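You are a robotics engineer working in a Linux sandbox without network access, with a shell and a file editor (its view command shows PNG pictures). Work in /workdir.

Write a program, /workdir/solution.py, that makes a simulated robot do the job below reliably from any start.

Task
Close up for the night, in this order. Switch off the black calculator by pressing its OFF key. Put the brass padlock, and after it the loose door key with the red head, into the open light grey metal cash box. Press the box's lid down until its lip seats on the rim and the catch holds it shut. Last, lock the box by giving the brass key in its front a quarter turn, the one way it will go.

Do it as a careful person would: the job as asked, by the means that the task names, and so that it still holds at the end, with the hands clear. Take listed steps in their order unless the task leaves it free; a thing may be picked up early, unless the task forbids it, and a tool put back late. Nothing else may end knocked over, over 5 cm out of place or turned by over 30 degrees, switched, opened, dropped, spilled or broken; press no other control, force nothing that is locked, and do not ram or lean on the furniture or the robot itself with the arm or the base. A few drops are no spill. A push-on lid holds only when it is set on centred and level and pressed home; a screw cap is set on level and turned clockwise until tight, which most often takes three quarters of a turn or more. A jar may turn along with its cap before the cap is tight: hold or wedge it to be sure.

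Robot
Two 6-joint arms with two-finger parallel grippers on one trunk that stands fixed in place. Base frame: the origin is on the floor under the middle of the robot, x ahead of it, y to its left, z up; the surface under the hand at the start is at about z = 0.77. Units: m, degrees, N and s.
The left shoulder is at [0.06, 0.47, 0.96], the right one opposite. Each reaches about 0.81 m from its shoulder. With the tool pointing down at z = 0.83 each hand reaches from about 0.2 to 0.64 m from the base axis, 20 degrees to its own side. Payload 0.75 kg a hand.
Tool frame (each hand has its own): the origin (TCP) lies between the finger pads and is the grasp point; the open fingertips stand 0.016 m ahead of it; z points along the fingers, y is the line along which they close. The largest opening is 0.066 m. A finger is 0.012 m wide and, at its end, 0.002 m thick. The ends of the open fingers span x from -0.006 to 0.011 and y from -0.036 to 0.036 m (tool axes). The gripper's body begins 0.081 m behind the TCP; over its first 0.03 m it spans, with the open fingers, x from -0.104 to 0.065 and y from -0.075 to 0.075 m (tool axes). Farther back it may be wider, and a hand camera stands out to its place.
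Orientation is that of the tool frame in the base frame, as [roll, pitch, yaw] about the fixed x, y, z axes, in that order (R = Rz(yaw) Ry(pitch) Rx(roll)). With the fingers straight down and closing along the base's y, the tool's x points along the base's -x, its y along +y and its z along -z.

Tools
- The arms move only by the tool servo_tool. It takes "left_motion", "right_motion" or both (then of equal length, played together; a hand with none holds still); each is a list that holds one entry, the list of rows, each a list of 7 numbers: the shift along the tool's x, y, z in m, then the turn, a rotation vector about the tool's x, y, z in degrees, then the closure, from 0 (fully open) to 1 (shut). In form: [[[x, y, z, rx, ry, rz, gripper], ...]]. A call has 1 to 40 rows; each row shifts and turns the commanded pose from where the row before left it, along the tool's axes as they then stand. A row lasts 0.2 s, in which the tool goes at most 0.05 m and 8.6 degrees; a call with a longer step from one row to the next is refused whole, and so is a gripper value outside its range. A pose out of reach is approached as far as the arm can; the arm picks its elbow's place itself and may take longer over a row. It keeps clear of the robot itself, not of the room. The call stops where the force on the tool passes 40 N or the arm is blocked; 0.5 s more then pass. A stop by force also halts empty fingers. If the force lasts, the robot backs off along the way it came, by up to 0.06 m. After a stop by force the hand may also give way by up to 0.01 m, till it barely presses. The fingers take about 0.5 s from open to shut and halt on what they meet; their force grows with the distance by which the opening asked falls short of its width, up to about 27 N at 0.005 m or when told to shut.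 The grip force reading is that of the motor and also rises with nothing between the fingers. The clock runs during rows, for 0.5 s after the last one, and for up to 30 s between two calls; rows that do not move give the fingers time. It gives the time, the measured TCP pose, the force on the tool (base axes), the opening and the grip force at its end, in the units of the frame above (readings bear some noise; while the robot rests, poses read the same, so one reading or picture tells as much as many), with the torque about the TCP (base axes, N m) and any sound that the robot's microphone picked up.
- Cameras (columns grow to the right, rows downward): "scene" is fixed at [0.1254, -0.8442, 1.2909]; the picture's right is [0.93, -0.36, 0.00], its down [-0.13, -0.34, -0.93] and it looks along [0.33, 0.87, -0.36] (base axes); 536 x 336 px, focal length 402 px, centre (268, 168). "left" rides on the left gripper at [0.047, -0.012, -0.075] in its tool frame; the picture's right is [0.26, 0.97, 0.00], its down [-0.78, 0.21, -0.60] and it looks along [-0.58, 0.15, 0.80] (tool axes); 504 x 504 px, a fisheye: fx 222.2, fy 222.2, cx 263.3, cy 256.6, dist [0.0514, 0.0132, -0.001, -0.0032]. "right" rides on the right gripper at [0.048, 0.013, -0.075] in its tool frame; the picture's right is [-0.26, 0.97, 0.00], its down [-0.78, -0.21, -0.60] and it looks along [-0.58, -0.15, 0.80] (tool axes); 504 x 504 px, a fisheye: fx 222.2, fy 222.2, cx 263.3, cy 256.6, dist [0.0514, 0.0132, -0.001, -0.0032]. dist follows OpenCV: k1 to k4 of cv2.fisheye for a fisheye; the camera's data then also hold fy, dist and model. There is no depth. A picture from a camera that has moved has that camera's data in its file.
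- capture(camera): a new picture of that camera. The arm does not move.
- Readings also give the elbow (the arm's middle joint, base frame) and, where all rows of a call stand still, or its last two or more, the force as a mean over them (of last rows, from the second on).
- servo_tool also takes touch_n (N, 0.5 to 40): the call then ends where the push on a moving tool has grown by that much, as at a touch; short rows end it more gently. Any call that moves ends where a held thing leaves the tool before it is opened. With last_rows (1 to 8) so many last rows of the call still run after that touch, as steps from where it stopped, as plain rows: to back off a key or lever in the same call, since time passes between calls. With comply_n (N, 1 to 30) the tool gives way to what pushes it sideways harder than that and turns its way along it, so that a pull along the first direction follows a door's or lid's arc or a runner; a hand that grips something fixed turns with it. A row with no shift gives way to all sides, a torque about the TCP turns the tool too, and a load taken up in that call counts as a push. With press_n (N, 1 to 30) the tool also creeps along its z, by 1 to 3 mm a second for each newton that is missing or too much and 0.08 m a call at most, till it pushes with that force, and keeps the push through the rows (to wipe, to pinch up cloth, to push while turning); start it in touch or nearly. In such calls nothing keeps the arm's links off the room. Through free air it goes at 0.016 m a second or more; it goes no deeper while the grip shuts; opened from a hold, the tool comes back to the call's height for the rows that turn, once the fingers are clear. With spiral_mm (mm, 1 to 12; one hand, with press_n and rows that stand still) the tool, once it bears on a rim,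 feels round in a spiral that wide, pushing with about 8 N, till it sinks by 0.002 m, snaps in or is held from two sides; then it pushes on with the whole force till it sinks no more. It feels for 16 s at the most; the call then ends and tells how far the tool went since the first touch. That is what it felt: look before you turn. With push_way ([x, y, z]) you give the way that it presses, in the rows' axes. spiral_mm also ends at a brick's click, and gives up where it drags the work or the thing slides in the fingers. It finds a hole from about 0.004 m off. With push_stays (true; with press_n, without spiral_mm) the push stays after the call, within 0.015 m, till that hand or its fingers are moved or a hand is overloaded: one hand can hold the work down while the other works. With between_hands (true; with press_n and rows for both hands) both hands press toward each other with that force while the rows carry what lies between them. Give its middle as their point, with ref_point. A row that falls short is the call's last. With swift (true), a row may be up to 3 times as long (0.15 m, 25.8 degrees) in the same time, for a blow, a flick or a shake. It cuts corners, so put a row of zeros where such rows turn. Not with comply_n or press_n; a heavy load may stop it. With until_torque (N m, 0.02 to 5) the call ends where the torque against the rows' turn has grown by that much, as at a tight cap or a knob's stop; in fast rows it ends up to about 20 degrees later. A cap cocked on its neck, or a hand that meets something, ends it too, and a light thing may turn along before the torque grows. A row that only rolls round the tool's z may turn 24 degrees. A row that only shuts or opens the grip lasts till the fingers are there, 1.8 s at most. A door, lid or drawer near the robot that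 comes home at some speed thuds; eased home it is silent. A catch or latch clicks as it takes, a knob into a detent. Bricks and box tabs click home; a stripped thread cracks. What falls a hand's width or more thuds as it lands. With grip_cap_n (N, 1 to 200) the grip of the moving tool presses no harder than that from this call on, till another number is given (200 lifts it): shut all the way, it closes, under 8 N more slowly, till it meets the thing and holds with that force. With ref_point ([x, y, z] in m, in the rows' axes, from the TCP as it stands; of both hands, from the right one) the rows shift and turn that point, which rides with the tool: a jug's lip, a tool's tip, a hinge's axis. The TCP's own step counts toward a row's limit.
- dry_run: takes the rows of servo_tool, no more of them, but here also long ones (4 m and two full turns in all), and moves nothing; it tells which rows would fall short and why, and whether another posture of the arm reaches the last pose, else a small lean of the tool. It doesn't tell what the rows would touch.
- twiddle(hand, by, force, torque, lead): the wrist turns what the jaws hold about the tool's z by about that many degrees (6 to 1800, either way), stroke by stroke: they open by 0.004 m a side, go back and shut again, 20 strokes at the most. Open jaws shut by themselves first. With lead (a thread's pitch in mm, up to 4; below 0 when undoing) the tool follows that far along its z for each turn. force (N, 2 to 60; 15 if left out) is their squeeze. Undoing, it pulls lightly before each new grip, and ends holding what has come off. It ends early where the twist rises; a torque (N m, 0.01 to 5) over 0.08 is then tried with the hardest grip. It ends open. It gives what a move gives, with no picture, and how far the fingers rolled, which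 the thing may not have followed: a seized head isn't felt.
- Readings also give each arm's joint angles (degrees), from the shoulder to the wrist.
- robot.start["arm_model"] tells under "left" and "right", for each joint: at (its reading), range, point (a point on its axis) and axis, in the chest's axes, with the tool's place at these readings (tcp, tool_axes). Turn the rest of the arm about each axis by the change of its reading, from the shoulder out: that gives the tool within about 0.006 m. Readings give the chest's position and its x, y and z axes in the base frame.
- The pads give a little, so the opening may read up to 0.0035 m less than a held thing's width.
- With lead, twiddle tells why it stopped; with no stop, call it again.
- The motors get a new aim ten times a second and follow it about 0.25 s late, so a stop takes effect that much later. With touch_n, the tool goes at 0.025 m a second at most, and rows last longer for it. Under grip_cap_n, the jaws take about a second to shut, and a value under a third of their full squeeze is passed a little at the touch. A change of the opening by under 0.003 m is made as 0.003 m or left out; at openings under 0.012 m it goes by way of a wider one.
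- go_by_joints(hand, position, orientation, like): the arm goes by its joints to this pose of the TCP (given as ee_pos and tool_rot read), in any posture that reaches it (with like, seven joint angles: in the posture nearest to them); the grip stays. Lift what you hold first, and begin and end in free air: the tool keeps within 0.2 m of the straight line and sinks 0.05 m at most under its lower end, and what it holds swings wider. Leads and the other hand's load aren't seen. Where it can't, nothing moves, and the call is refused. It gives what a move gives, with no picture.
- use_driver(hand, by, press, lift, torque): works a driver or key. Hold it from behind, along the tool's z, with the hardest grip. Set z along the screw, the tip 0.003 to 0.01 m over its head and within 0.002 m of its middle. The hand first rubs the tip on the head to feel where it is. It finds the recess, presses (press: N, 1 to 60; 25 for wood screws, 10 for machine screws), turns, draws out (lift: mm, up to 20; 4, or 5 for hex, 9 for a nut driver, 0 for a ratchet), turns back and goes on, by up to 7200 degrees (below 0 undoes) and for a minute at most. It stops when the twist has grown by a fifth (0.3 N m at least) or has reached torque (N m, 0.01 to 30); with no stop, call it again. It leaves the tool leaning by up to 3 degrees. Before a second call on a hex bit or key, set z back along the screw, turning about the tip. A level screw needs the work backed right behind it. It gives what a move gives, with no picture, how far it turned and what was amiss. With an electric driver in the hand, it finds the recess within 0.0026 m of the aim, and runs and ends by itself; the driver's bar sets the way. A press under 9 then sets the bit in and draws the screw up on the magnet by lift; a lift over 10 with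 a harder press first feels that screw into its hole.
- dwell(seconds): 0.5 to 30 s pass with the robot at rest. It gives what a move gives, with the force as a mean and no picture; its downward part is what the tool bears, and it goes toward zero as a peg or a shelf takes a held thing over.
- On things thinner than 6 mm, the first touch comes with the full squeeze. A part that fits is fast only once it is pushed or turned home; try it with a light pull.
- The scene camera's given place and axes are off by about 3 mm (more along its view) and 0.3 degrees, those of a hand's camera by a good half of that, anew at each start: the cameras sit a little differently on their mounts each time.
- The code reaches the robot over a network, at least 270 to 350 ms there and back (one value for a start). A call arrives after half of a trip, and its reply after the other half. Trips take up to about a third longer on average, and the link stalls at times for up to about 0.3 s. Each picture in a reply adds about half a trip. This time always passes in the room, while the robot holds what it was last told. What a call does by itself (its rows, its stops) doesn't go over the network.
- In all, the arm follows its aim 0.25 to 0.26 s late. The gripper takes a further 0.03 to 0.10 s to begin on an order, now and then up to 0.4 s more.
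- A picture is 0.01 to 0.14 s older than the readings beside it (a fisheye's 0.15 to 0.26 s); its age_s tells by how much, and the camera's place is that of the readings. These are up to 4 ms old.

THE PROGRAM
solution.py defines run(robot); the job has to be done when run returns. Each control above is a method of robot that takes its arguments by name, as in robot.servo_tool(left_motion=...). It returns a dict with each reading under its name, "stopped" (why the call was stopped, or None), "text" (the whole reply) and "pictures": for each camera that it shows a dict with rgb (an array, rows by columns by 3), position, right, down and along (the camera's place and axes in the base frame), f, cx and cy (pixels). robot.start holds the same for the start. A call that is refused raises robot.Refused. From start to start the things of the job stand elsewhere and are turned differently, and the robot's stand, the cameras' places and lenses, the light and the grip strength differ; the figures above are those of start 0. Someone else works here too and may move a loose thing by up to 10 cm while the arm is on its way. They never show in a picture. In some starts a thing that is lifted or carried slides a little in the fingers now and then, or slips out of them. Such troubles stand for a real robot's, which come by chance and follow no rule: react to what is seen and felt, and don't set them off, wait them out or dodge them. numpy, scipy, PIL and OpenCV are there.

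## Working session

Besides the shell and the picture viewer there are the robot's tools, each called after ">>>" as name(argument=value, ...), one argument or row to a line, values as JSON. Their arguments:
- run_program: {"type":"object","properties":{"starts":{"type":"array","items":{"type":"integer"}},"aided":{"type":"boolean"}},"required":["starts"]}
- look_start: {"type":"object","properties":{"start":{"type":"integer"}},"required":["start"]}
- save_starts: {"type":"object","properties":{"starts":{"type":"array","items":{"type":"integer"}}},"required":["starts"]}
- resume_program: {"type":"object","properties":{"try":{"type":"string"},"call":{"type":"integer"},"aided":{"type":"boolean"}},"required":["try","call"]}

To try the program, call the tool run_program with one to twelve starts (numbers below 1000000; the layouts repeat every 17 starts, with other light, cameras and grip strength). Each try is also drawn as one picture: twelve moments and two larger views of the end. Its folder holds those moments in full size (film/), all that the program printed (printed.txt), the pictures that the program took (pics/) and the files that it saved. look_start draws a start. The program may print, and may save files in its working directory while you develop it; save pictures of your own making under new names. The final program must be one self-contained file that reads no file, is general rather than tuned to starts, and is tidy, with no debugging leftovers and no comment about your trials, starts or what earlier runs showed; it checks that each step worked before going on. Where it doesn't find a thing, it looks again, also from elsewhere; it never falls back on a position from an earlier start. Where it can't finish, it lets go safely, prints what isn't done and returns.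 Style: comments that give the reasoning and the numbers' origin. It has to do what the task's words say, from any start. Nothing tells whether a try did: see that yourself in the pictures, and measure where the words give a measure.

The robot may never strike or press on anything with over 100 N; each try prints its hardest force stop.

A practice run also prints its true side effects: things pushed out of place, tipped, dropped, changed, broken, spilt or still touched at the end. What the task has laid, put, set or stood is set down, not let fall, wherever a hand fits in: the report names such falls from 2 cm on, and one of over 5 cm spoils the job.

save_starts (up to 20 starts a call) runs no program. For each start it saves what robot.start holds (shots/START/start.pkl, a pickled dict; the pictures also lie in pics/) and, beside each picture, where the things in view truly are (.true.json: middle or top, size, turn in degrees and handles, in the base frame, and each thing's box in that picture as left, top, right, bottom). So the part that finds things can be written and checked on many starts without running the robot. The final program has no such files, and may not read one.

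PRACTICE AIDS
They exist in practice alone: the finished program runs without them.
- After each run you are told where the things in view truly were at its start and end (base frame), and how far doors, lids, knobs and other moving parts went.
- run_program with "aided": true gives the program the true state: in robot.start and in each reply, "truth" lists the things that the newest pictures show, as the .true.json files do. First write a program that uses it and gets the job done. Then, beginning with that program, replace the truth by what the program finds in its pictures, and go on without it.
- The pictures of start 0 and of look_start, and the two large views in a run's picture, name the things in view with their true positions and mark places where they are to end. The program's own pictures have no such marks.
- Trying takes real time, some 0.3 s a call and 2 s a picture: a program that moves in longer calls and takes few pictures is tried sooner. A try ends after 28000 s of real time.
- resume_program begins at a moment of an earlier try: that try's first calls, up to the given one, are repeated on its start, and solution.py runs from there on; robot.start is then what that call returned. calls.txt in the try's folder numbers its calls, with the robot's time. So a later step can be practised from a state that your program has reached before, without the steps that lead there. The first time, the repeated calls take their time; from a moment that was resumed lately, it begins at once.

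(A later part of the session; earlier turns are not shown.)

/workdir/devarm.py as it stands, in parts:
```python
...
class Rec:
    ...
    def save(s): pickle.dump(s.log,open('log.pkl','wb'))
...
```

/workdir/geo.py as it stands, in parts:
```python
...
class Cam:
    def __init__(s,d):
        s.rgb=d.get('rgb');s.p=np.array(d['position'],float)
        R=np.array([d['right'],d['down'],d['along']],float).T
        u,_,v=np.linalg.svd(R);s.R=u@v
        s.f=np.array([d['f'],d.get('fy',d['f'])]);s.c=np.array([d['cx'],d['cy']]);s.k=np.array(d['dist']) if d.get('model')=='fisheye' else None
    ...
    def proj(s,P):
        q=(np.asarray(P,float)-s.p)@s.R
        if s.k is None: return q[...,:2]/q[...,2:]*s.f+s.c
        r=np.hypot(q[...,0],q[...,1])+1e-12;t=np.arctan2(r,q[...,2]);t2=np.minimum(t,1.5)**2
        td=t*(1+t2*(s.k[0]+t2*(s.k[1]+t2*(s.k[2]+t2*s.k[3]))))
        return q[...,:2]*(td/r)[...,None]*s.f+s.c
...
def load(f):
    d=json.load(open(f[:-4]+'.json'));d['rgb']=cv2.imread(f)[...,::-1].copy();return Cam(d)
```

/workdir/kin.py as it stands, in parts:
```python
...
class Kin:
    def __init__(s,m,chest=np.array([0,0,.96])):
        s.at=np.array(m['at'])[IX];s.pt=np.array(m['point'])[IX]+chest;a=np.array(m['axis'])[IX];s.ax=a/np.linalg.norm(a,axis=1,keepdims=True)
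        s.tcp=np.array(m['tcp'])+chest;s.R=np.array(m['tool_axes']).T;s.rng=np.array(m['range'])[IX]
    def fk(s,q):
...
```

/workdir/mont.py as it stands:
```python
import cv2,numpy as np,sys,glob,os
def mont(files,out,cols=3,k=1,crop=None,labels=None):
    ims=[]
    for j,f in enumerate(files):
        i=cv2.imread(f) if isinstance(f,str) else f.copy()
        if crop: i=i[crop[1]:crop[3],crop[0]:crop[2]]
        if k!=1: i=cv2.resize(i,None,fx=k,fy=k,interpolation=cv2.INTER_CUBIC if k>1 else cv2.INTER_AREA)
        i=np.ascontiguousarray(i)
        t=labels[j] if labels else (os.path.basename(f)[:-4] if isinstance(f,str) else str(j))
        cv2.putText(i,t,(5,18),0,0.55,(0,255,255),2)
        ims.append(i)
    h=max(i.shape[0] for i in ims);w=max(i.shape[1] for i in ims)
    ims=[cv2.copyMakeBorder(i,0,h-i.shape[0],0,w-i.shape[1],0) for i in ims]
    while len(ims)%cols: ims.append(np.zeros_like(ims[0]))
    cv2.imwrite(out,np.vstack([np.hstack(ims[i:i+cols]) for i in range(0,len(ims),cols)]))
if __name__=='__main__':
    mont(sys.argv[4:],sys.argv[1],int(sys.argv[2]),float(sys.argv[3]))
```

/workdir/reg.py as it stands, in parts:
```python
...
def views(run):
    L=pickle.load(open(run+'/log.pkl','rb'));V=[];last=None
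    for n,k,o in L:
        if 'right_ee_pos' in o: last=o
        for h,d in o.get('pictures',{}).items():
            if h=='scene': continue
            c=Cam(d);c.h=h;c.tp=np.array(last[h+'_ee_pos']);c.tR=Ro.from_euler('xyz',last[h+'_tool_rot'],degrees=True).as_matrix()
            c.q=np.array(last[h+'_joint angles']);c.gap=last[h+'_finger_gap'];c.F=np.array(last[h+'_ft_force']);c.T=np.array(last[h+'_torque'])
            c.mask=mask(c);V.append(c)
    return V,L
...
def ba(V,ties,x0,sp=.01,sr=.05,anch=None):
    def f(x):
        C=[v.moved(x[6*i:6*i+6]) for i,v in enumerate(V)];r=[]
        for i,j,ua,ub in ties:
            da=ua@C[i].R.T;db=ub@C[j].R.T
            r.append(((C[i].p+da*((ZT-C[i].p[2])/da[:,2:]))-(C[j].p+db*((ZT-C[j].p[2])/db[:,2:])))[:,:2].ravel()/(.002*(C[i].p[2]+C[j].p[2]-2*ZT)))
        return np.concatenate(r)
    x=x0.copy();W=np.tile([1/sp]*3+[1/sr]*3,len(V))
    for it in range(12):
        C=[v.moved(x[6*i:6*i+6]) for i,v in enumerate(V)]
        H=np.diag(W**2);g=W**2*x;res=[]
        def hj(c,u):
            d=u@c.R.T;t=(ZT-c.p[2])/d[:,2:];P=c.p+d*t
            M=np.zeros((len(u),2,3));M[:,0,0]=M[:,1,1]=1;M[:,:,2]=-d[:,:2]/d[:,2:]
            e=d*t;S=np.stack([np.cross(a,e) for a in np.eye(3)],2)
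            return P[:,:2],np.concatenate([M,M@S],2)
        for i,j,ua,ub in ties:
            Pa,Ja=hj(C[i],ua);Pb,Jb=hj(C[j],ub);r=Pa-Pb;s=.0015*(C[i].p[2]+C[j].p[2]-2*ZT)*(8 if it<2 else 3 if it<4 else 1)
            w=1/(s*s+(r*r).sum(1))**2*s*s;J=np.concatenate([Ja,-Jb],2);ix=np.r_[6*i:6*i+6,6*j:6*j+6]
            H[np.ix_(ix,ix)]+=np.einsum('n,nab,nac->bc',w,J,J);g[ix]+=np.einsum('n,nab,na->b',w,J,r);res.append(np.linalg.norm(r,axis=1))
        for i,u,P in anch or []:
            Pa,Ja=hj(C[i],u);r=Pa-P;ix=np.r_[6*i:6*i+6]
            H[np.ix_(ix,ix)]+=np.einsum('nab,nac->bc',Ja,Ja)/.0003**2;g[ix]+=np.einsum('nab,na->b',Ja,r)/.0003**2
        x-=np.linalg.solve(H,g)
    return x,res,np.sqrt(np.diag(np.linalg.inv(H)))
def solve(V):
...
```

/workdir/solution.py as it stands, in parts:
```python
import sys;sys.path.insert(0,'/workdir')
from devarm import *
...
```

```bash
cd /workdir; mkdir -p src; cat > src/10_core.py <<'E'
import cv2
import numpy as np
from scipy.optimize import least_squares, minimize

TABLE_Z = 0.77          # given height of the table; the calibration refines it
JOINTS = [0, 1, 3, 4, 5, 6]     # the third of the seven joint readings is a dummy
WRIST = 0.20            # wrist centre to TCP, from the arm model
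TIP = 0.016             # the fingertips stand this far ahead of the TCP
OPEN = 0.066            # largest opening
DOWN = np.diag([-1.0, 1.0, -1.0])   # fingers down, closing along the base's y
X, Y, Z = np.eye(3)


class Failed(Exception):
    """A step could not be done; the text says why."""


# ------------------------------------------------------------------ geometry

def rot(vector):
    """Rotation matrix of a rotation vector in radians."""
    return cv2.Rodrigues(np.asarray(vector, float))[0]


def rotvec(matrix):
    """Rotation vector in radians; unlike cv2.Rodrigues, exact for tiny turns too."""
    v = 0.5 * np.array([matrix[2, 1] - matrix[1, 2], matrix[0, 2] - matrix[2, 0],
                        matrix[1, 0] - matrix[0, 1]])
    sine, cosine = np.linalg.norm(v), 0.5 * (np.trace(matrix) - 1)
    if cosine < -0.99:
        return cv2.Rodrigues(matrix)[0].ravel()
    return v * (np.arctan2(sine, cosine) / sine if sine > 1e-9 else 1.0)


def turn(axis, degrees):
    return rot(np.radians(degrees) * np.asarray(axis, float))


def unit(v):
    return v / np.linalg.norm(v, axis=-1, keepdims=True)


def heading(v):
    return float(np.degrees(np.arctan2(v[1], v[0])))


def wrap(degrees):
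    return (degrees + 180.0) % 360.0 - 180.0


def square_up(matrix):
    """The rotation nearest to a matrix of rounded axes."""
    u, _, v = np.linalg.svd(np.asarray(matrix, float))
    return u @ v


class Pose:
    """A frame: origin p and axes R (columns)."""

    def __init__(self, p, R):
        self.p, self.R = np.asarray(p, float), np.asarray(R, float)

    def __matmul__(self, other):
        return Pose(self.at(other.p), self.R @ other.R)

    def inverse(self):
        return Pose(-self.p @ self.R, self.R.T)

    def at(self, local):
        return self.p + np.asarray(local, float) @ self.R.T

    def local(self, point):
        return (np.asarray(point, float) - self.p) @ self.R

    def shifted(self, by):
        return Pose(self.p + by, self.R)

    @property
    def yaw(self):
        return heading(self.R[:, 0])


def flat_pose(x, y, z, yaw):
    return Pose([x, y, z], turn(Z, yaw))


class Chain:
    """Kinematics of one arm from the robot's arm model; joint angles in radians."""

    def __init__(self, model, chest):
        self.zero = np.radians(model["at"])[JOINTS]
        self.limits = np.radians(model["range"])[JOINTS]
        self.points = chest.at(np.array(model["point"])[JOINTS])
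        self.axes = unit(np.array(model["axis"])[JOINTS] @ chest.R.T)
        self.tool = chest @ Pose(model["tcp"], square_up(np.transpose(model["tool_axes"])))
        self.shoulder = self.points[1]

    def forward(self, q):
        """The tool's pose, and each joint's axis and a point on it."""
        moved, axes, points = Pose(np.zeros(3), np.eye(3)), [], []
        for axis, point, angle in zip(self.axes, self.points, q - self.zero):
            axes.append(moved.R @ axis)
            points.append(moved.at(point))
            R = rot(axis * angle)
            moved = moved @ Pose(point - R @ point, R)
        return moved @ self.tool, np.array(axes), np.array(points)

    def inverse(self, pose, q):
        """Joint angles near q that give the pose, or None."""
        for _ in range(40):
            tool, axes, points = self.forward(q)
            error = np.r_[pose.p - tool.p, rotvec(pose.R @ tool.R.T)]
            if np.abs(error).max() < 1e-5:
                return q
            J = np.vstack([np.cross(axes, tool.p - points).T, axes.T])
            step = np.linalg.solve(J.T @ J + 1e-6 * np.eye(6), J.T @ error)
            q = q + step * min(1.0, 0.3 / np.abs(step).max())
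        return None


# ------------------------------------------------------------------- cameras

class View:
    """A hand camera's picture. Its pose follows the arm's calibration."""

    def __init__(self, picture, arm):
        self.rgb, self.arm, self.q = np.asarray(picture["rgb"]), arm, arm.q.copy()
        self.f = np.array([picture["f"], picture.get("fy", picture["f"])])
        self.centre = np.array([picture["cx"], picture["cy"]])
        self.dist = np.asarray(picture["dist"], float)
        axes = square_up(np.transpose([picture["right"], picture["down"], picture["along"]]))
        read = Pose(picture["position"], axes)
        self.on_tool = arm.chain.forward(self.q)[0].inverse() @ read
        self.pose = read
        self.free = self._not_gripper(arm.read, arm.gap)
        self.update()

    def update(self):
        """Place the camera by the present calibration, and note how it depends on that."""
        tool, axes, points = self.arm.chain.forward(self.q + self.arm.errors[:6])
        mount = self.arm.errors[6:]
        self.pose = tool @ Pose(self.on_tool.p + mount[:3], rot(mount[3:]) @ self.on_tool.R)
        self.sensitivity = np.zeros((6, 12))
        self.sensitivity[:, :6] = np.vstack([np.cross(axes, self.pose.p - points).T, axes.T])
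        self.sensitivity[:3, 6:9] = self.sensitivity[3:, 9:] = tool.R

    def _stretch(self, angle):
        a2, k = np.minimum(angle, 1.5) ** 2, self.dist
        return 1 + a2 * (k[0] + a2 * (k[1] + a2 * (k[2] + a2 * k[3])))

    def project(self, points):
        c = self.pose.local(points)
        r = np.hypot(c[..., 0], c[..., 1]) + 1e-12
        angle = np.arctan2(r, c[..., 2])
        return c[..., :2] * (angle * self._stretch(angle) / r)[..., None] * self.f + self.centre

    def _not_gripper(self, tool, gap):
        """Mask of the pixels that show the room: inside the lens's circle, off the hand."""
        free = np.zeros(self.rgb.shape[:2], np.uint8)
        cv2.circle(free, tuple(int(c) for c in self.centre), int(1.18 * self.f[0]), 255, -1)
        # A finger's hull in tool axes, traced from its outline: (x range, y range, z).
        sections = [((-0.008, 0.009), (-0.002, 0.005), 0.019),
                    ((-0.012, 0.017), (-0.002, 0.040), -0.040),
                    ((-0.018, 0.020), (-0.003, 0.040), -0.082)]
        share = np.linspace(0, 1, 6)[:, None, None, None]
        for side in (-1, 1):
            hull = np.array([[x, side * (gap / 2 + y), z]
                             for xs, ys, z in sections for x in xs for y in ys])
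            dense = (hull[:, None] * share + hull[None] * (1 - share)).reshape(-1, 3)
            outline = cv2.convexHull(self.project(tool.at(dense)).astype(np.int32))
            cv2.fillConvexPoly(free, outline, 0)
        body = self.project(tool.at([[-0.035, y, -0.058] for y in np.linspace(-0.2, 0.2, 41)]))
        body = np.vstack([body[np.argsort(body[:, 0])], [[900, 900], [-400, 900]]])
        cv2.fillPoly(free, [body.astype(np.int32)], 0)
        return free

    def sample(self, points, image=None):
        """The picture's values at a 2-D array of 3-D points, and where they can be seen."""
        uv = self.project(points).astype(np.float32)
        image = self.rgb if image is None else image
        values = cv2.remap(image, uv[..., 0], uv[..., 1], cv2.INTER_LINEAR)
        seen = cv2.remap(self.free, uv[..., 0], uv[..., 1], cv2.INTER_NEAREST) > 0
        return values.astype(np.float32), seen


class Grid:
    """A raster on a plane: rows run along the frame's x, columns along its y."""

    def __init__(self, frame, x_range, y_range, step):
        self.frame, self.step = frame, step
        self.xs = np.arange(x_range[0], x_range[1] + step / 2, step)
        self.ys = np.arange(y_range[0], y_range[1] + step / 2, step)
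        self.x, self.y = np.meshgrid(self.xs, self.ys, indexing="ij")
        self.points = frame.at(np.dstack([self.x, self.y, 0 * self.x]))

    def point(self, row, column):
        x, y = self.xs[0] + row * self.step, self.ys[0] + column * self.step
        return self.frame.at(np.stack([x, y, 0 * x], -1))


def table_grid(z, step):
    """All of the table that the arms can work on."""
    return Grid(flat_pose(0, 0, z, 0), (0.2, 0.86), (-0.6, 0.4), step)


def blur(image, sigma):
    return cv2.GaussianBlur(np.asarray(image, np.float32), (0, 0), sigma)


# --------------------------------------------------------------- calibration

class Calibration:
    """Finds each arm's joint offsets and camera mount, and the table's height.

    The readings are degrees off, but nearly all of that is a fixed offset per joint. Patches
    of the table's pattern are matched between pictures, and the offsets are those that bring
    each patch's rays to one point of the table.
    """

    # Expected size of the errors: six joints, then the mount's shift (m) and turn.
    SPREAD = np.r_[np.radians([1.5, 0.5, 0.7, 4, 3, 3]), [0.0012] * 3, np.radians([0.15] * 3)]
    PATCH = 14          # half a patch's side in mm: large enough to be unique in lace

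    def __init__(self, arms):
        self.arms, self.z = arms, TABLE_Z
        self.views, self.ties = [], []

    def _pattern(self, view, grid):
        """The table as seen from above, shading removed, where the picture is sharp enough."""
        grey, seen = view.sample(grid.points, cv2.cvtColor(view.rgb, cv2.COLOR_RGB2GRAY))
        pixel = ((grid.points - view.pose.p) ** 2).sum(-1) / (view.pose.p[2] - self.z) / view.f[0]
        seen &= pixel < 0.0035
        grey = np.log(grey + 10)
        return (blur(grey, 1.2) - blur(grey, 6)) * seen, seen

    def _match(self, first, second, reach):
        """Rows and columns of the same patches in two patterns, at most `reach` mm apart."""
        h = self.PATCH
        both = cv2.erode((first[1] & second[1]).astype(np.uint8),
                         np.ones((2 * h + 1, 2 * h + 1), np.uint8), borderValue=0)
        corners = cv2.goodFeaturesToTrack(first[0], 120, 0.05, 16, mask=both, blockSize=15)
        padded, pairs = np.pad(second[0], reach + h), []
        for c, r in [] if corners is None else corners[:, 0].astype(int):
            s = cv2.matchTemplate(padded[r:r + 2 * (reach + h) + 1, c:c + 2 * (reach + h) + 1],
                                  first[0][r - h:r + h + 1, c - h:c + h + 1], cv2.TM_CCOEFF_NORMED)
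            _, best, _, (j, i) = cv2.minMaxLoc(s)
            if best > 0.6 and 0 < i < 2 * reach and 0 < j < 2 * reach:
                pairs.append([r, c, r + i - reach + peak(s[i - 1:i + 2, j]),
                              c + j - reach + peak(s[i, j - 1:j + 2])])
        if len(pairs) < 12:
            return None
        pairs = np.array(pairs)
        # Lace repeats itself, and not all is flat: keep the patches that moved together.
        _, agree = cv2.estimateAffine2D(pairs[:, :2].copy(), pairs[:, 2:].copy(),
                                        ransacReprojThreshold=3)
        return pairs[agree[:, 0] > 0] if agree.sum() >= 12 else None

    def _tie(self, view, others, patterns, grid, reach):
        """Tie a view to the two others that share most of the table's pattern with it."""
        own = patterns[view]
        for other in sorted(others, key=lambda v: -np.abs(own[0][patterns[v][1]]).sum())[:2]:
            pairs = self._match(own, patterns[other], reach)
            if pairs is not None:
                self.ties.append((view, view.pose.local(grid.point(pairs[:, 0], pairs[:, 1])),
                                  other, other.pose.local(grid.point(pairs[:, 2], pairs[:, 3]))))

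    def _landing(self, view, rays):
        """Where rays meet the table, and the derivative of that by the 25 unknowns."""
        d = rays @ view.pose.R.T
        d = d * ((self.z - view.pose.p[2]) / d[:, 2:])
        by_shift = np.concatenate([np.tile(np.eye(2), (len(d), 1, 1)),
                                   (-d[:, :2] / d[:, 2:])[..., None]], 2)
        by_turn = by_shift @ np.stack([np.cross(axis, d) for axis in np.eye(3)], 2)
        J, first = np.zeros((len(d), 2, 25)), 12 * self.arms.index(view.arm)
        J[..., first:first + 12] = np.concatenate([by_shift, by_turn], 2) @ view.sensitivity
        J[..., 24] = -by_shift[..., 2]
        return (view.pose.p + d)[:, :2], J

    def _solve(self):
        """Robust Gauss-Newton, trusting far-off patches less from round to round."""
        prior = 1 / np.r_[self.SPREAD, self.SPREAD, 0.005] ** 2
        misses = [np.zeros(0)]
        for tolerance in (0.03, 0.03, 0.01, 0.005, 0.002, 0.001, 0.001, 0.001):
            state = np.r_[self.arms[0].errors, self.arms[1].errors, self.z - TABLE_Z]
            H, g, misses = np.diag(prior), prior * state, [np.zeros(0)]
            for a, rays_a, b, rays_b in self.ties:
                (pa, Ja), (pb, Jb) = self._landing(a, rays_a), self._landing(b, rays_b)
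                miss = np.linalg.norm(pa - pb, axis=1)
                # A pair's patches share their errors: it counts as ten readings of 0.4 mm.
                weight = 10 / len(miss) / 0.0004 ** 2 / (1 + (miss / tolerance) ** 2) ** 2
                H += np.einsum("n,nab,nac->bc", weight, Ja - Jb, Ja - Jb)
                g += np.einsum("n,nab,na->b", weight, Ja - Jb, pa - pb)
                misses.append(miss)
            state -= np.linalg.solve(H, g)
            self.arms[0].errors, self.arms[1].errors = state[:12], state[12:24]
            self.z = TABLE_Z + state[24]
            for view in self.views:
                view.update()
        return np.concatenate(misses)

    def fit(self, views):
        """Calibrate with these further views; True if each arm's views then agree."""
        self.views += views
        for reach in (50, 8):       # 6 degrees at 0.4 m are 42 mm; then again, straightened
            grid = table_grid(self.z, 0.001)
            patterns = {view: self._pattern(view, grid) for view in self.views}
            self.ties = []
            for view in self.views:
                self._tie(view, [v for v in self.views if v is not view], patterns, grid, reach)
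            misses = self._solve()
        tied = [{v for tie in self.ties for v in tie[::2] if v.arm is arm} for arm in self.arms]
        return min(map(len, tied)) >= 3 and np.median(misses) < 0.001


def peak(three):
    """Offset of the top of the parabola through three samples from the middle one."""
    return 0.5 * (three[2] - three[0]) / (2 * three[1] - three[0] - three[2] + 1e-9)


E
cat > off.py <<'E'
"""offline helpers"""
import glob,pickle,json,os,sys,time
exec(''.join(open(f).read() for f in sorted(glob.glob('/workdir/src/*.py'))))
from mont import mont
np.set_printoptions(precision=4,suppress=True,linewidth=200)
class FakeArm:
    def __init__(s,st,h):
        s.side=h;s.chain=Chain(st['arm_model'][h],Pose(st['chest position'],square_up(np.transpose(st['chest axes']))));s.errors=np.zeros(12)
    def take(s,o):
        h=s.side;s.q=np.radians(o[h+'_joint angles'])[JOINTS];r,p,y=o[h+'_tool_rot'];s.read=Pose(o[h+'_ee_pos'],turn(Z,y)@turn(Y,p)@turn(X,r));s.gap=o[h+'_finger_gap']
def replay(run):
    L=pickle.load(open(run+'/log.pkl','rb'));A={h:FakeArm(L[0][2],h) for h in('left','right')};V=[]
    for i,(n,k,o) in enumerate(L):
        if 'right_ee_pos' in o:
            for a in A.values(): a.take(o)
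        for h,d in o.get('pictures',{}).items():
            if h!='scene':
                v=View(d,A[h]);v.truth=o.get('truth');v.call=i;v.tool=A[h].read;V.append(v)
    return A,V,L
def bgr(x): return np.ascontiguousarray(np.clip(x,0,255).astype(np.uint8)[...,::-1])
E
cat > /tmp/a.py <<'E'
import sys;sys.path.insert(0,'/workdir')
from off import *
for s in [7,4,16]:
    A,V,L=replay(f'runs/004_start{s}')
    C=Calibration([A['left'],A['right']]);t=time.time()
    ok=C.fit([V[i] for i in (2,3,4,9,18,22,23,24)]);print(s,ok,time.time()-t,C.z,len(C.ties),np.median(C._solve()))
    for a in C.arms: print(np.degrees(a.errors[:6]).round(2),(a.errors[6:9]*1000).round(1),np.degrees(a.errors[9:]).round(2))
    for v in V: v.update()
    P0=[(v.pose.p-[0,0,C.z],v.pose.R) for v in V]
    ok=C.fit([v for v in V if v not in C.views]);print(s,ok,time.time()-t,C.z,len(C.ties),np.median(C._solve()))
    for a in C.arms: print(np.degrees(a.errors[:6]).round(2),(a.errors[6:9]*1000).round(1),np.degrees(a.errors[9:]).round(2))
    d=np.array([np.r_[(v.pose.p-[0,0,C.z]-p)*1000,np.degrees(rotvec(v.pose.R@R.T))] for v,(p,R) in zip(V,P0)]);print('diff mean',d.mean(0).round(2),'max',np.abs(d).max(0).round(2))
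    pickle.dump(([a.errors for a in C.arms],C.z),open(f'runs/004_start{s}/cal.pkl','wb'))
E
time python3 /tmp/a.py
```

```text
7 True 2.4893639087677 0.7724760983360239 16 0.00019743647830726326
[-1.03  0.04 -1.01  3.12  2.34  0.75] [ 0.7  1.9 -1.1] [ 0.04  0.04 -0.03]
[ 1.56  0.48 -0.44 -4.52  1.18 -2.42] [-0.5  0.  -2.9] [-0.02 -0.16 -0.01]
7 True 11.44149374961853 0.7711419698046202 60 0.00035515475973634496
[-0.97 -0.03 -0.31  2.99  1.82  0.77] [ 0.3  0.2 -2. ] [0.16 0.01 0.  ]
[ 1.4   0.33 -0.24 -4.53  1.   -2.48] [ 0.2  0.1 -1.2] [-0.06 -0.11 -0.  ]
diff mean [ 0.   -1.1  -0.24  0.09 -0.05 -0.08] max [2.15 1.98 0.95 0.15 0.17 0.17]
4 True 2.3804445266723633 0.7733458451278824 16 0.0002265531844519816
[ 0.82 -0.06 -0.66 -0.23 -1.65 -0.73] [ 0.8  0.9 -0.2] [-0.27  0.   -0.01]
[-0.9   0.24 -0.59  0.29  1.62  2.83] [ 1.6 -1.7 -1. ] [ 0.29 -0.09  0.02]
4 True 11.159653663635254 0.7710776800710828 60 0.00032768090598027925
[ 0.85  0.11 -0.45 -0.36 -1.69 -0.67] [ 0.3 -0.   0.6] [ 0.01 -0.12  0.01]
[-0.91  0.26 -0.27  0.27  1.62  2.84] [ 0.1 -1.1  1. ] [ 0.07 -0.31  0.  ]
diff mean [ 0.57 -0.48 -1.06  0.01  0.04 -0.02] max [2.29 2.24 1.55 0.48 0.35 0.12]
16 True 2.3525338172912598 0.7700687113358397 16 0.0002099300071846841
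[ 0.92  0.59 -0.36 -3.85  0.59 -1.45] [-0.  -0.  -1.8] [ 0.1  -0.18  0.  ]
[-0.48  0.45 -0.7   2.56 -0.32 -1.16] [ 1.7  0.  -2.5] [-0.05  0.17  0.  ]
16 True 11.341814279556274 0.7710778424183621 60 0.00033580882464289883
[ 0.68  0.49 -0.34 -3.95  0.58 -1.42] [ 1.7 -0.9 -1.9] [ 0.11 -0.01  0.  ]
[-0.33  0.56 -0.92  2.54 -0.03 -1.24] [ 0.5  0.6 -2.8] [-0.06 -0.02  0.01]
diff mean [ 0.34  1.13 -0.43 -0.08  0.01  0.23] max [1.22 2.29 0.77 0.26 0.31 0.31]
real	0m35.281s
user	0m34.352s
sys	0m1.672s
```

```bash
cd /workdir; cat >> off.py <<'E'
def calibrated(run):
    A,V,L=replay(run);e,z=pickle.load(open(run+'/cal.pkl','rb'));A['left'].errors,A['right'].errors=e
    for v in V: v.update()
    return A,V,L,z
def ruler(g,img,every=.01):
    im=bgr(img)
    for k in np.arange(np.ceil(g.xs[0]/every),np.floor(g.xs[-1]/every)+1):
        r=int(round((k*every-g.xs[0])/g.step));ov=im.copy();cv2.line(ov,(0,r),(im.shape[1],r),(0,255,0) if k else (0,0,255));im=cv2.addWeighted(im,.65,ov,.35,0);cv2.putText(im,'%d'%round(k*every*1000),(0,r),0,.35,(255,255,0))
    for k in np.arange(np.ceil(g.ys[0]/every),np.floor(g.ys[-1]/every)+1):
        c=int(round((k*every-g.ys[0])/g.step));ov=im.copy();cv2.line(ov,(c,0),(c,im.shape[0]),(0,255,0) if k else (0,0,255));im=cv2.addWeighted(im,.65,ov,.35,0);cv2.putText(im,'%d'%round(k*every*1000),(c,im.shape[0]-3),0,.35,(255,255,0))
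    return im
E
cat > /tmp/a.py <<'E'
import sys;sys.path.insert(0,'/workdir')
from off import *
A,V,L,z=calibrated('runs/004_start4')
yaw=np.degrees(np.arctan2(.063,-.01))-90;print(yaw)
g=Grid(flat_pose(.665,-.233,.789,yaw),(-.025,.11),(-.06,.09),.0003)
ims=[ruler(g,V[i].sample(g.points)[0]) for i in(14,15,17)]
g=Grid(flat_pose(.34,-.1,.786,-150),(-.045,.045),(-.05,.05),.0002)
ims+=[ruler(g,V[i].sample(g.points)[0]) for i in(12,)]
g=Grid(flat_pose(.465,-.18,.7735,5),(-.04,.04),(-.04,.04),.00018)
ims+=[ruler(g,V[i].sample(g.points)[0]) for i in(10,)]
g=Grid(flat_pose(.393,.02,.805,0),(-.03,.04),(-.04,.04),.00016)
ims+=[ruler(g,V[i].sample(g.points)[0]) for i in(27,)]
mont(ims,'v/a.png',3,1)
E
time python3 /tmp/a.py
```

```text
9.019322431381681
real	0m0.717s
user	0m0.790s
sys	0m0.120s
```

View /workdir/v/a.png

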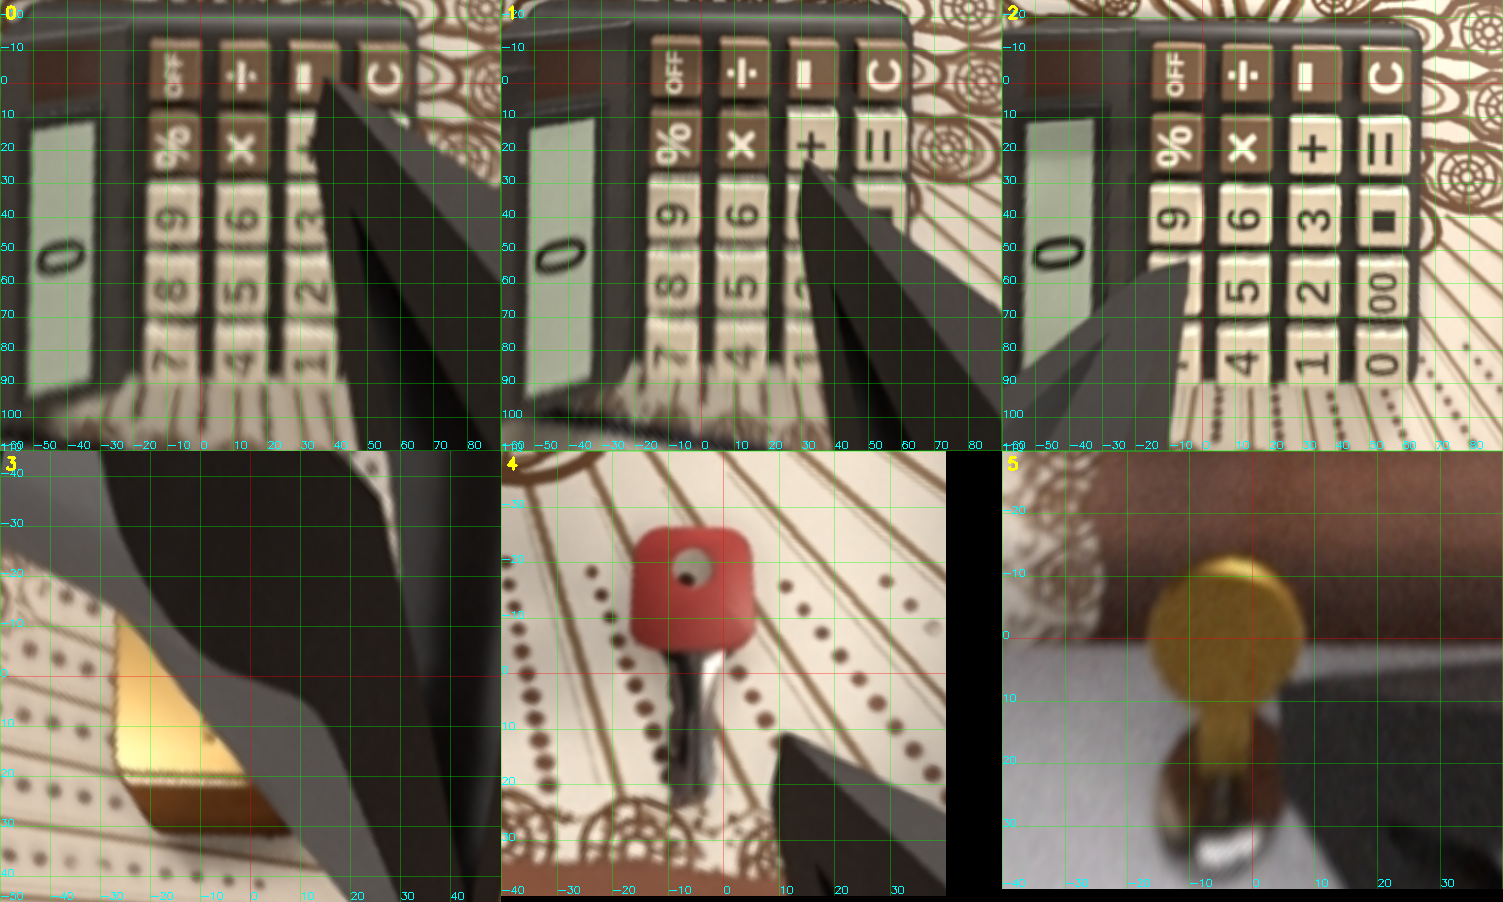

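```bash
cd /workdir; cat > /tmp/a.py <<'E'
import sys;sys.path.insert(0,'/workdir')
from off import *
A,V,L,z=calibrated('runs/004_start16')
g=Grid(flat_pose(.317,-.238,.786,-149),(-.04,.04),(-.05,.05),.0002)
ims=[ruler(g,V[i].sample(g.points)[0]) for i in(5,11)]
A,V,L,z=calibrated('runs/004_start4')
g=Grid(flat_pose(.34,-.1,.786,-150),(-.04,.04),(-.05,.05),.0002)
ims+=[ruler(g,V[i].sample(g.points)[0]) for i in(4,)]
g=Grid(flat_pose(.5,.015,.825,0),(-.12,.12),(-.15,.15),.0006)
ims+=[ruler(g,V[i].sample(g.points)[0],.02) for i in(23,)]
R=turn(Y,105)
g=Grid(Pose([.586,.015,.826],R),(-.2,.04),(-.15,.15),.0006)
ims+=[ruler(g,V[i].sample(g.points)[0],.02) for i in(23,)]
g=Grid(Pose([.416,.015,.77],turn(Y,90)),(-.1,.04),(-.15,.15),.0006)
ims+=[ruler(g,V[i].sample(g.points)[0],.02) for i in(27,)]
mont(ims,'v/a.png',3,1)
E
time python3 /tmp/a.py
```

```text
real	0m0.760s
user	0m0.896s
sys	0m0.060s
```

View /workdir/v/a.png

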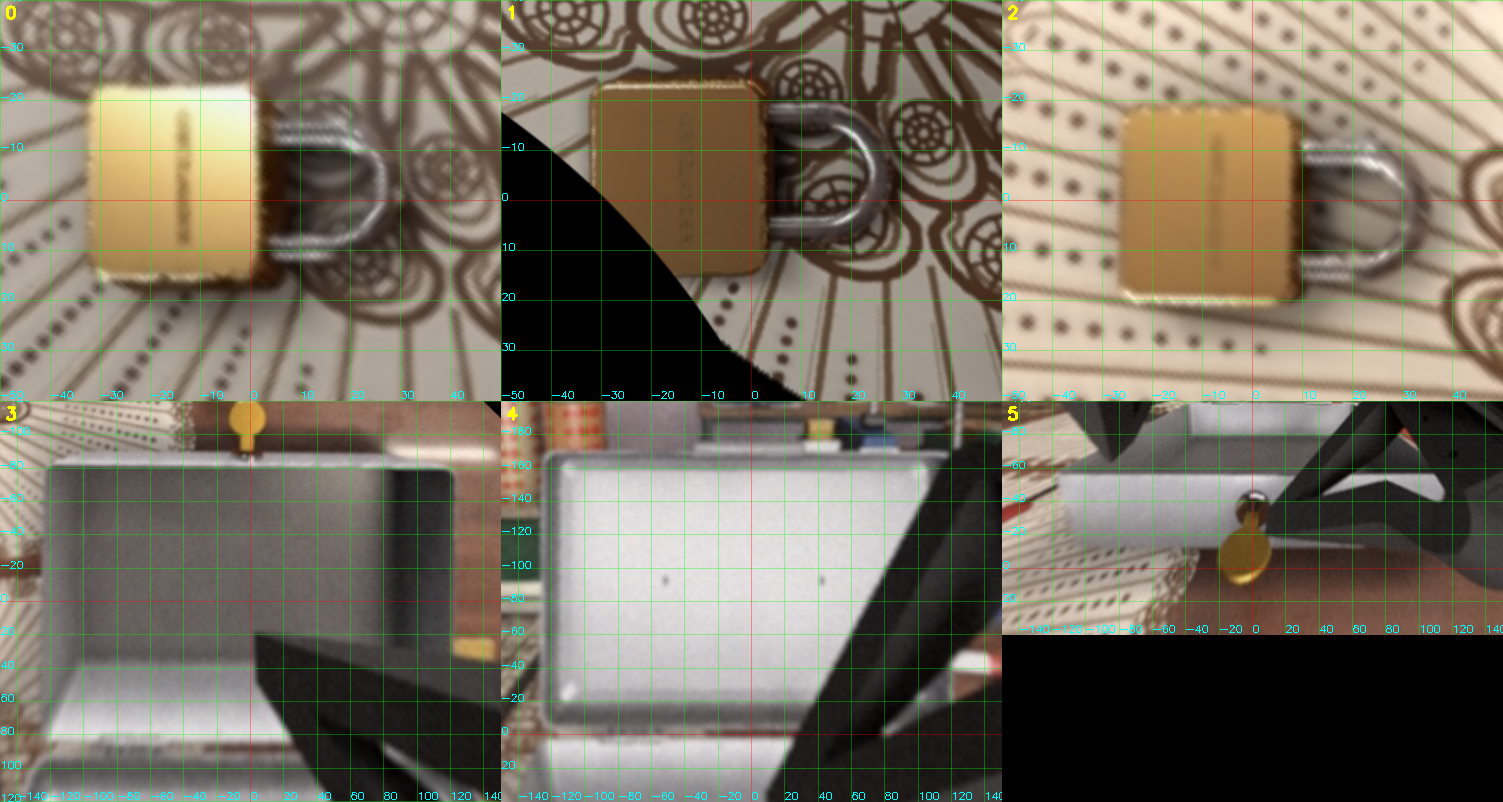

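```bash
cd /workdir; cat > /tmp/a.py <<'E'
import sys;sys.path.insert(0,'/workdir')
from off import *
import geo
ims=[]
for s,h,side in [(13,'right',1),(8,'right',1),(4,'right',1),(10,'right',0),(3,'left',0),(9,'right',0)]:
    st=pickle.load(open(f'shots/{s}/start.pkl','rb'));c=geo.Cam(st['pictures']['scene']);a=FakeArm(st,h);a.take(st)
    R=a.read.R;F=Pose(a.read.p,np.c_[R[:,2],R[:,0],R[:,1]] if side else np.c_[R[:,2],R[:,1],-R[:,0]])
    g=Grid(F,(-.26,.04),(-.16,.16),.00065);uv=c.proj(g.points).astype(np.float32)
    im=cv2.remap(c.rgb,uv[...,0],uv[...,1],cv2.INTER_CUBIC)
    ims.append(ruler(g,255*(im/255.)**.6,.04))
mont(ims,'v/a.png',3,1)
E
time python3 /tmp/a.py
```

```text
real	0m0.701s
user	0m0.776s
sys	0m0.091s
```

View /workdir/v/a.png

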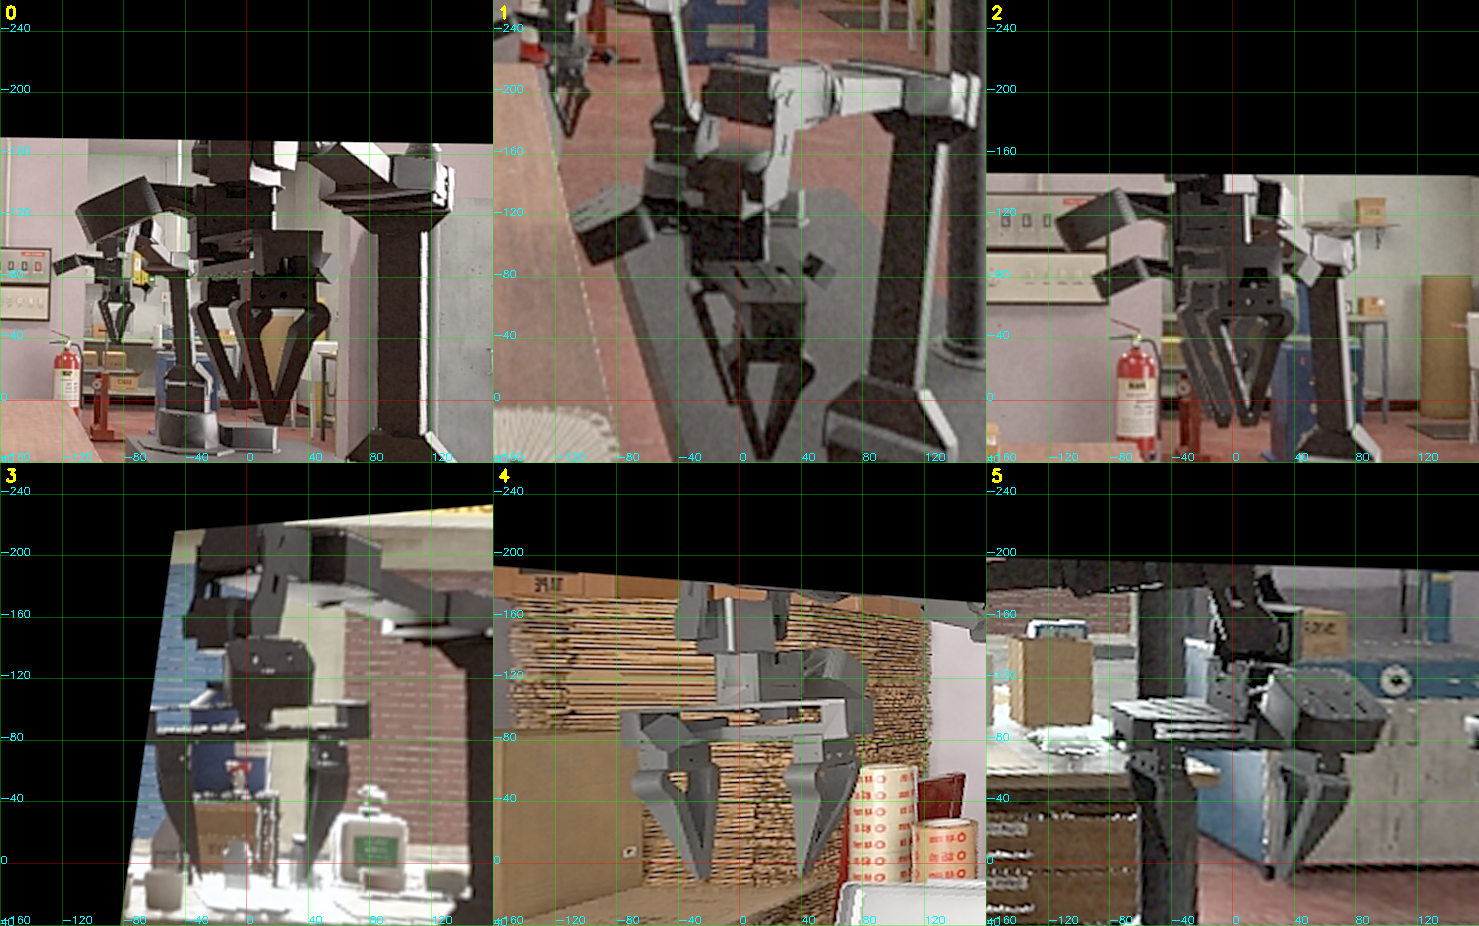

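```bash
cd /workdir; cat > src/20_arm.py <<'E'
# --------------------------------------------------------------------- arms

class Arm:
    """One arm. Poses given to it and by it are true ones, corrected by the calibration."""

    REACH = 0.585       # shoulder to wrist; the links make 0.606, where the arm is singular

    def __init__(self, robot, side):
        self.robot, self.side, start = robot, side, robot.start
        chest = Pose(start["chest position"], square_up(np.transpose(start["chest axes"])))
        self.chain = Chain(start["arm_model"][side], chest)
        self.errors = np.zeros(12)
        self.opening = OPEN
        self._take(start)

    def _take(self, reply):
        roll, pitch, yaw = reply[self.side + "_tool_rot"]
        self.read = Pose(reply[self.side + "_ee_pos"],
                         turn(Z, yaw) @ turn(Y, pitch) @ turn(X, roll))
        self.q = np.radians(reply[self.side + "_joint angles"])[JOINTS]
        self.gap = reply[self.side + "_finger_gap"]
        self.reply = reply
        return reply

    @property
    def pose(self):
        true, read = self.chain.forward(self.q + self.errors[:6])[0], self.chain.forward(self.q)[0]
        return true @ read.inverse() @ self.read

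    def look(self):
        """A picture, taken once the hand has stood still for longer than a picture's age."""
        self._take(self.robot.dwell(seconds=0.5))
        return View(self.robot.capture(camera=self.side)["pictures"][self.side], self)

    def joints_for(self, pose):
        """True joint angles for a pose, elbow up and forearm unflipped; None if out of reach."""
        out = pose.at([0, 0, -WRIST]) - self.chain.shoulder
        if np.linalg.norm(out) > self.REACH:
            return None
        q = np.radians([heading(out) * np.sign(self.chain.axes[0, 2]), 30, 70, 0, 60, 0])
        seed, axes, _ = self.chain.forward(q)
        x = seed.R.T @ pose.R[:, 0]
        q[5] = np.arctan2(x[1], x[0]) * np.sign(axes[5] @ seed.R[:, 2])
        q = self.chain.inverse(pose, q)
        if q is None:
            return None
        q = np.radians(wrap(np.degrees(q)))
        low, high = self.chain.limits.T + self.errors[:6]
        margin = np.radians(4)
        fits = np.all((q > low + margin) & (q < high - margin))
        return q if fits and q[4] > np.radians(10) and abs(q[3]) < np.radians(120) else None

    def leaning(self, point, R, least=0):
        """The pose at a point with axes R, leant away from the shoulder as far as reach needs."""
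        across = unit(np.cross(np.asarray(point) - self.chain.shoulder, Z))
        for lean in range(least, 66, 2):
            pose = Pose(point, turn(across, lean) @ R)
            if np.linalg.norm(pose.at([0, 0, -WRIST]) - self.chain.shoulder) < self.REACH - 0.015:
                return pose
        raise Failed(f"{np.round(point, 2)} is out of the {self.side} arm's reach")

    def _rows(self, targets, step):
        """Rows through the targets: straight in position, by the joints in orientation."""
        here, q, last, rows = self.pose, self.q + self.errors[:6], self.read, []
        for target in targets:
            goal = self.joints_for(target)
            if goal is None:
                raise Failed(f"the {self.side} arm cannot take the pose at {target.p.round(2)}")
            start, between = q, [self.chain.forward(q + s * (goal - q))[0].R
                                 for s in np.linspace(0, 1, 7)]
            swing = sum(np.linalg.norm(rotvec(a.T @ b)) for a, b in zip(between, between[1:]))
            count = int(max(np.linalg.norm(target.p - here.p) / step, np.degrees(swing) / 6)) + 1
            for s in np.arange(1, count + 1) / count:
                guess = start + s * (goal - start)
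                q = self.chain.inverse(Pose(here.p + s * (target.p - here.p),
                                            self.chain.forward(guess)[0].R), guess)
                q = guess if q is None else q
                reading = self.chain.forward(q - self.errors[:6])[0]
                shift = last.inverse() @ reading
                # A row may go 0.05 m and 8.6 degrees at most.
                parts = int(max(np.linalg.norm(shift.p) / 0.045,
                                np.degrees(np.linalg.norm(rotvec(shift.R))) / 8)) + 1
                spin = rotvec(shift.R) / parts
                for k in range(parts):
                    rows.append([*(rot(-k * spin) @ shift.p / parts), *np.degrees(spin)])
                last = reading
            here = target
        return rows

    def _play(self, rows, **options):
        closure = float(np.clip(1 - self.opening / OPEN, 0, 1))
        rows = [[float(x) for x in row] + [closure] for row in rows]
        for first in range(0, len(rows), 40):
            self._take(self.robot.servo_tool(**{self.side + "_motion": [rows[first:first + 40]]},
                                             **options))
            if self.reply["stopped"]:
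                break
        return self.reply

    def move(self, *targets, step=0.03, **options):
        """One pass through the targets, `step` metres a row. The joints trail by millimetres."""
        return self._play(self._rows(targets, step), **options)

    def miss(self, target):
        """How far the TCP is from a target; a degree counts as a millimetre."""
        here = self.pose
        return max(np.linalg.norm(target.p - here.p),
                   0.001 * np.degrees(np.linalg.norm(rotvec(target.R @ here.R.T))))

    def go(self, *targets, within=0.005, step=0.03):
        """Move through free air, then add what is missing till the last target is met."""
        self.move(*targets, step=step)
        for _ in range(5):
            if self.miss(targets[-1]) < within:
                return
            if self.reply["stopped"] and self.miss(targets[-1]) > 0.03:
                break
            self.move(targets[-1], step=step)
        if self.miss(targets[-1]) > within + 0.01:
            raise Failed(f"the {self.side} hand is held up on its way to {targets[-1].p.round(2)}")

    def grip(self, opening, **options):
        """Set the opening with the arm at rest; the opening that results."""
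        self.opening = opening
        self._play([[0] * 6] * 2, **options)
        return self.gap


E
cat > solution.py <<'E'
import sys,glob;sys.path.insert(0,'/workdir')
exec(''.join(open(f).read() for f in sorted(glob.glob('/workdir/src/*.py'))))
from devarm import Rec
np.set_printoptions(precision=4,suppress=True,linewidth=200)
def survey(l,r):
    V=[]
    def tour(a,P):
        for p,yaw,lean in P:
            a.go(a.leaning(p,turn(Z,yaw)@DOWN,lean),within=.02);V.append(a.look())
    tour(l,[((.35,.12,1.05),0,0),((.42,.1,1.06),0,30),((.33,.02,.97),-70,20),((.36,.04,.95),40,0)])
    l.go(Pose([.33,.36,1.05],DOWN),within=.02)
    tour(r,[((.36,-.25,1.05),0,0),((.34,-.3,.93),20,30),((.42,-.12,1.0),-70,0),((.47,-.3,.95),70,0),((.58,-.27,1.02),0,16)])
    r.go(Pose([.36,-.36,1.05],DOWN),within=.02)
    C=Calibration([l,r]);print(C.fit(V),C.z)
    for a in C.arms: print(np.degrees(a.errors[:6]).round(2),(a.errors[6:9]*1000).round(1),np.degrees(a.errors[9:]).round(2))
    return C,V
def tr(robot,*names):
    T=robot.capture(camera='scene')['truth']
    return [(t['name'],t.get('now'),t['centre']) for t in T if t['name'] in names and 'centre' in t]
def lidframe(box,th): return box@Pose([.086,0,.056],turn(Y,th))
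def fork(box,th,a,b):
    F=lidframe(box,th);a,b=np.radians([a,b])
    z=np.array([np.cos(a)*np.sin(b),-np.cos(a)*np.cos(b),np.sin(a)]);y=unit(Z-z*z[2])
    return F@Pose([-.135,.11,.01],np.c_[np.cross(y,z),y,z])
def run(robot):
    robot=Rec(robot)
    try: main(robot)
    finally: robot.save()
def main(robot):
    l=Arm(robot,'left');r=Arm(robot,'right')
    b=[t for t in robot.start['truth'] if t['name']=='cash box' and 'centre' in t][0]['centre']
    box=flat_pose(b[0],b[1],.77,0)
    C,V=survey(l,r)
    print('calls',len(robot.log)-1)
    pickle.dump(([a.errors for a in C.arms],C.z),open('/workdir/cal0.pkl','wb'))
    P=fork(box,105,25,25);print(P.p,P.R,l.joints_for(P))
    l.go(Pose(P.at([0,0,-.06]),P.R),within=.003);l.look();tr(robot);l.go(P,within=.003);l.look()
    for th in [95,85,75,65,55,45,35]:
        l.move(fork(box,th,np.interp(th,[30,105],[-30,25]),25),step=.01);print(th,tr(robot,'cash box lid'),l.reply['left_ft_force'],l.reply['stopped'],[x for x in l.reply['text'].split('\n') if 'ound' in x])
    l.look()
import pickle
E
python3 - <<'E'
import sys;sys.path.insert(0,'/workdir')
from solution import *
class R: start=pickle.load(open('/workdir/shots/0/start.pkl','rb'))
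l=Arm(R,'left');r=Arm(R,'right')
for a,P in[(l,[((.35,.12,1.05),0,0),((.42,.1,1.06),0,30),((.33,.02,.97),-70,20),((.36,.04,.95),40,0)]),(r,[((.36,-.25,1.05),0,0),((.34,-.3,.93),20,30),((.42,-.12,1.0),-70,0),((.47,-.3,.95),70,0),((.58,-.27,1.02),0,16)])]:
    for p,yaw,lean in P:
        T=a.leaning(p,turn(Z,yaw)@DOWN,lean);print(np.degrees(a.joints_for(T)).round(),len(a._rows([T],.03)))
for th in [105,95,75,55,35]:
    P=fork(flat_pose(.5,.07,.77,0),th,np.interp(th,[30,105],[-30,25]),25);q=l.joints_for(P);print(th,P.p,P.R[:,2],P.R[:,0],None if q is None else np.degrees(q).round())
E
```

```text
[50. 19. 66.  0. 95. 50.] 4
[46. 11. 81.  0. 58. 46.] 6
[ 59.  21.  81.  -0.  58. -11.] 13
[55. 36. 57.  0. 87. 95.] 8
[36.  2. 89.  0. 89. 36.] 4
[ 31. -16. 139.   0.  27.  11.] 8
[ 44.  30.  58.   0.  92. 114.] 12
[ 23.  19.  86.  -0.  76. -48.] 12
[21. 30. 55.  0. 78. 21.] 10
105 [0.6306 0.18   0.9538] [ 0.3091 -0.8214 -0.4794] [-0.2346  0.4226 -0.8754] [ 14.  41.  68.  68.  51. -88.]
95 [0.6077 0.18   0.9596] [ 0.2672 -0.8636 -0.4276] [-0.079   0.4226 -0.9029] [  13.   38.   75.   74.   54. -103.]
75 [0.5607 0.18   0.959 ] [ 0.1598 -0.9051 -0.3941] [ 0.2346  0.4226 -0.8754] [  13.   34.   84.   78.   60. -127.]
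55 [0.5168 0.18   0.9423] [ 0.0717 -0.8876 -0.455 ] [ 0.5198  0.4226 -0.7424] [  14.   30.   92.   74.   61. -146.]
35 [0.4812 0.18   0.9116] [ 0.0558 -0.8123 -0.5806] [ 0.7424  0.4226 -0.5198] [  17.   26.  100.   68.   55. -162.]
```

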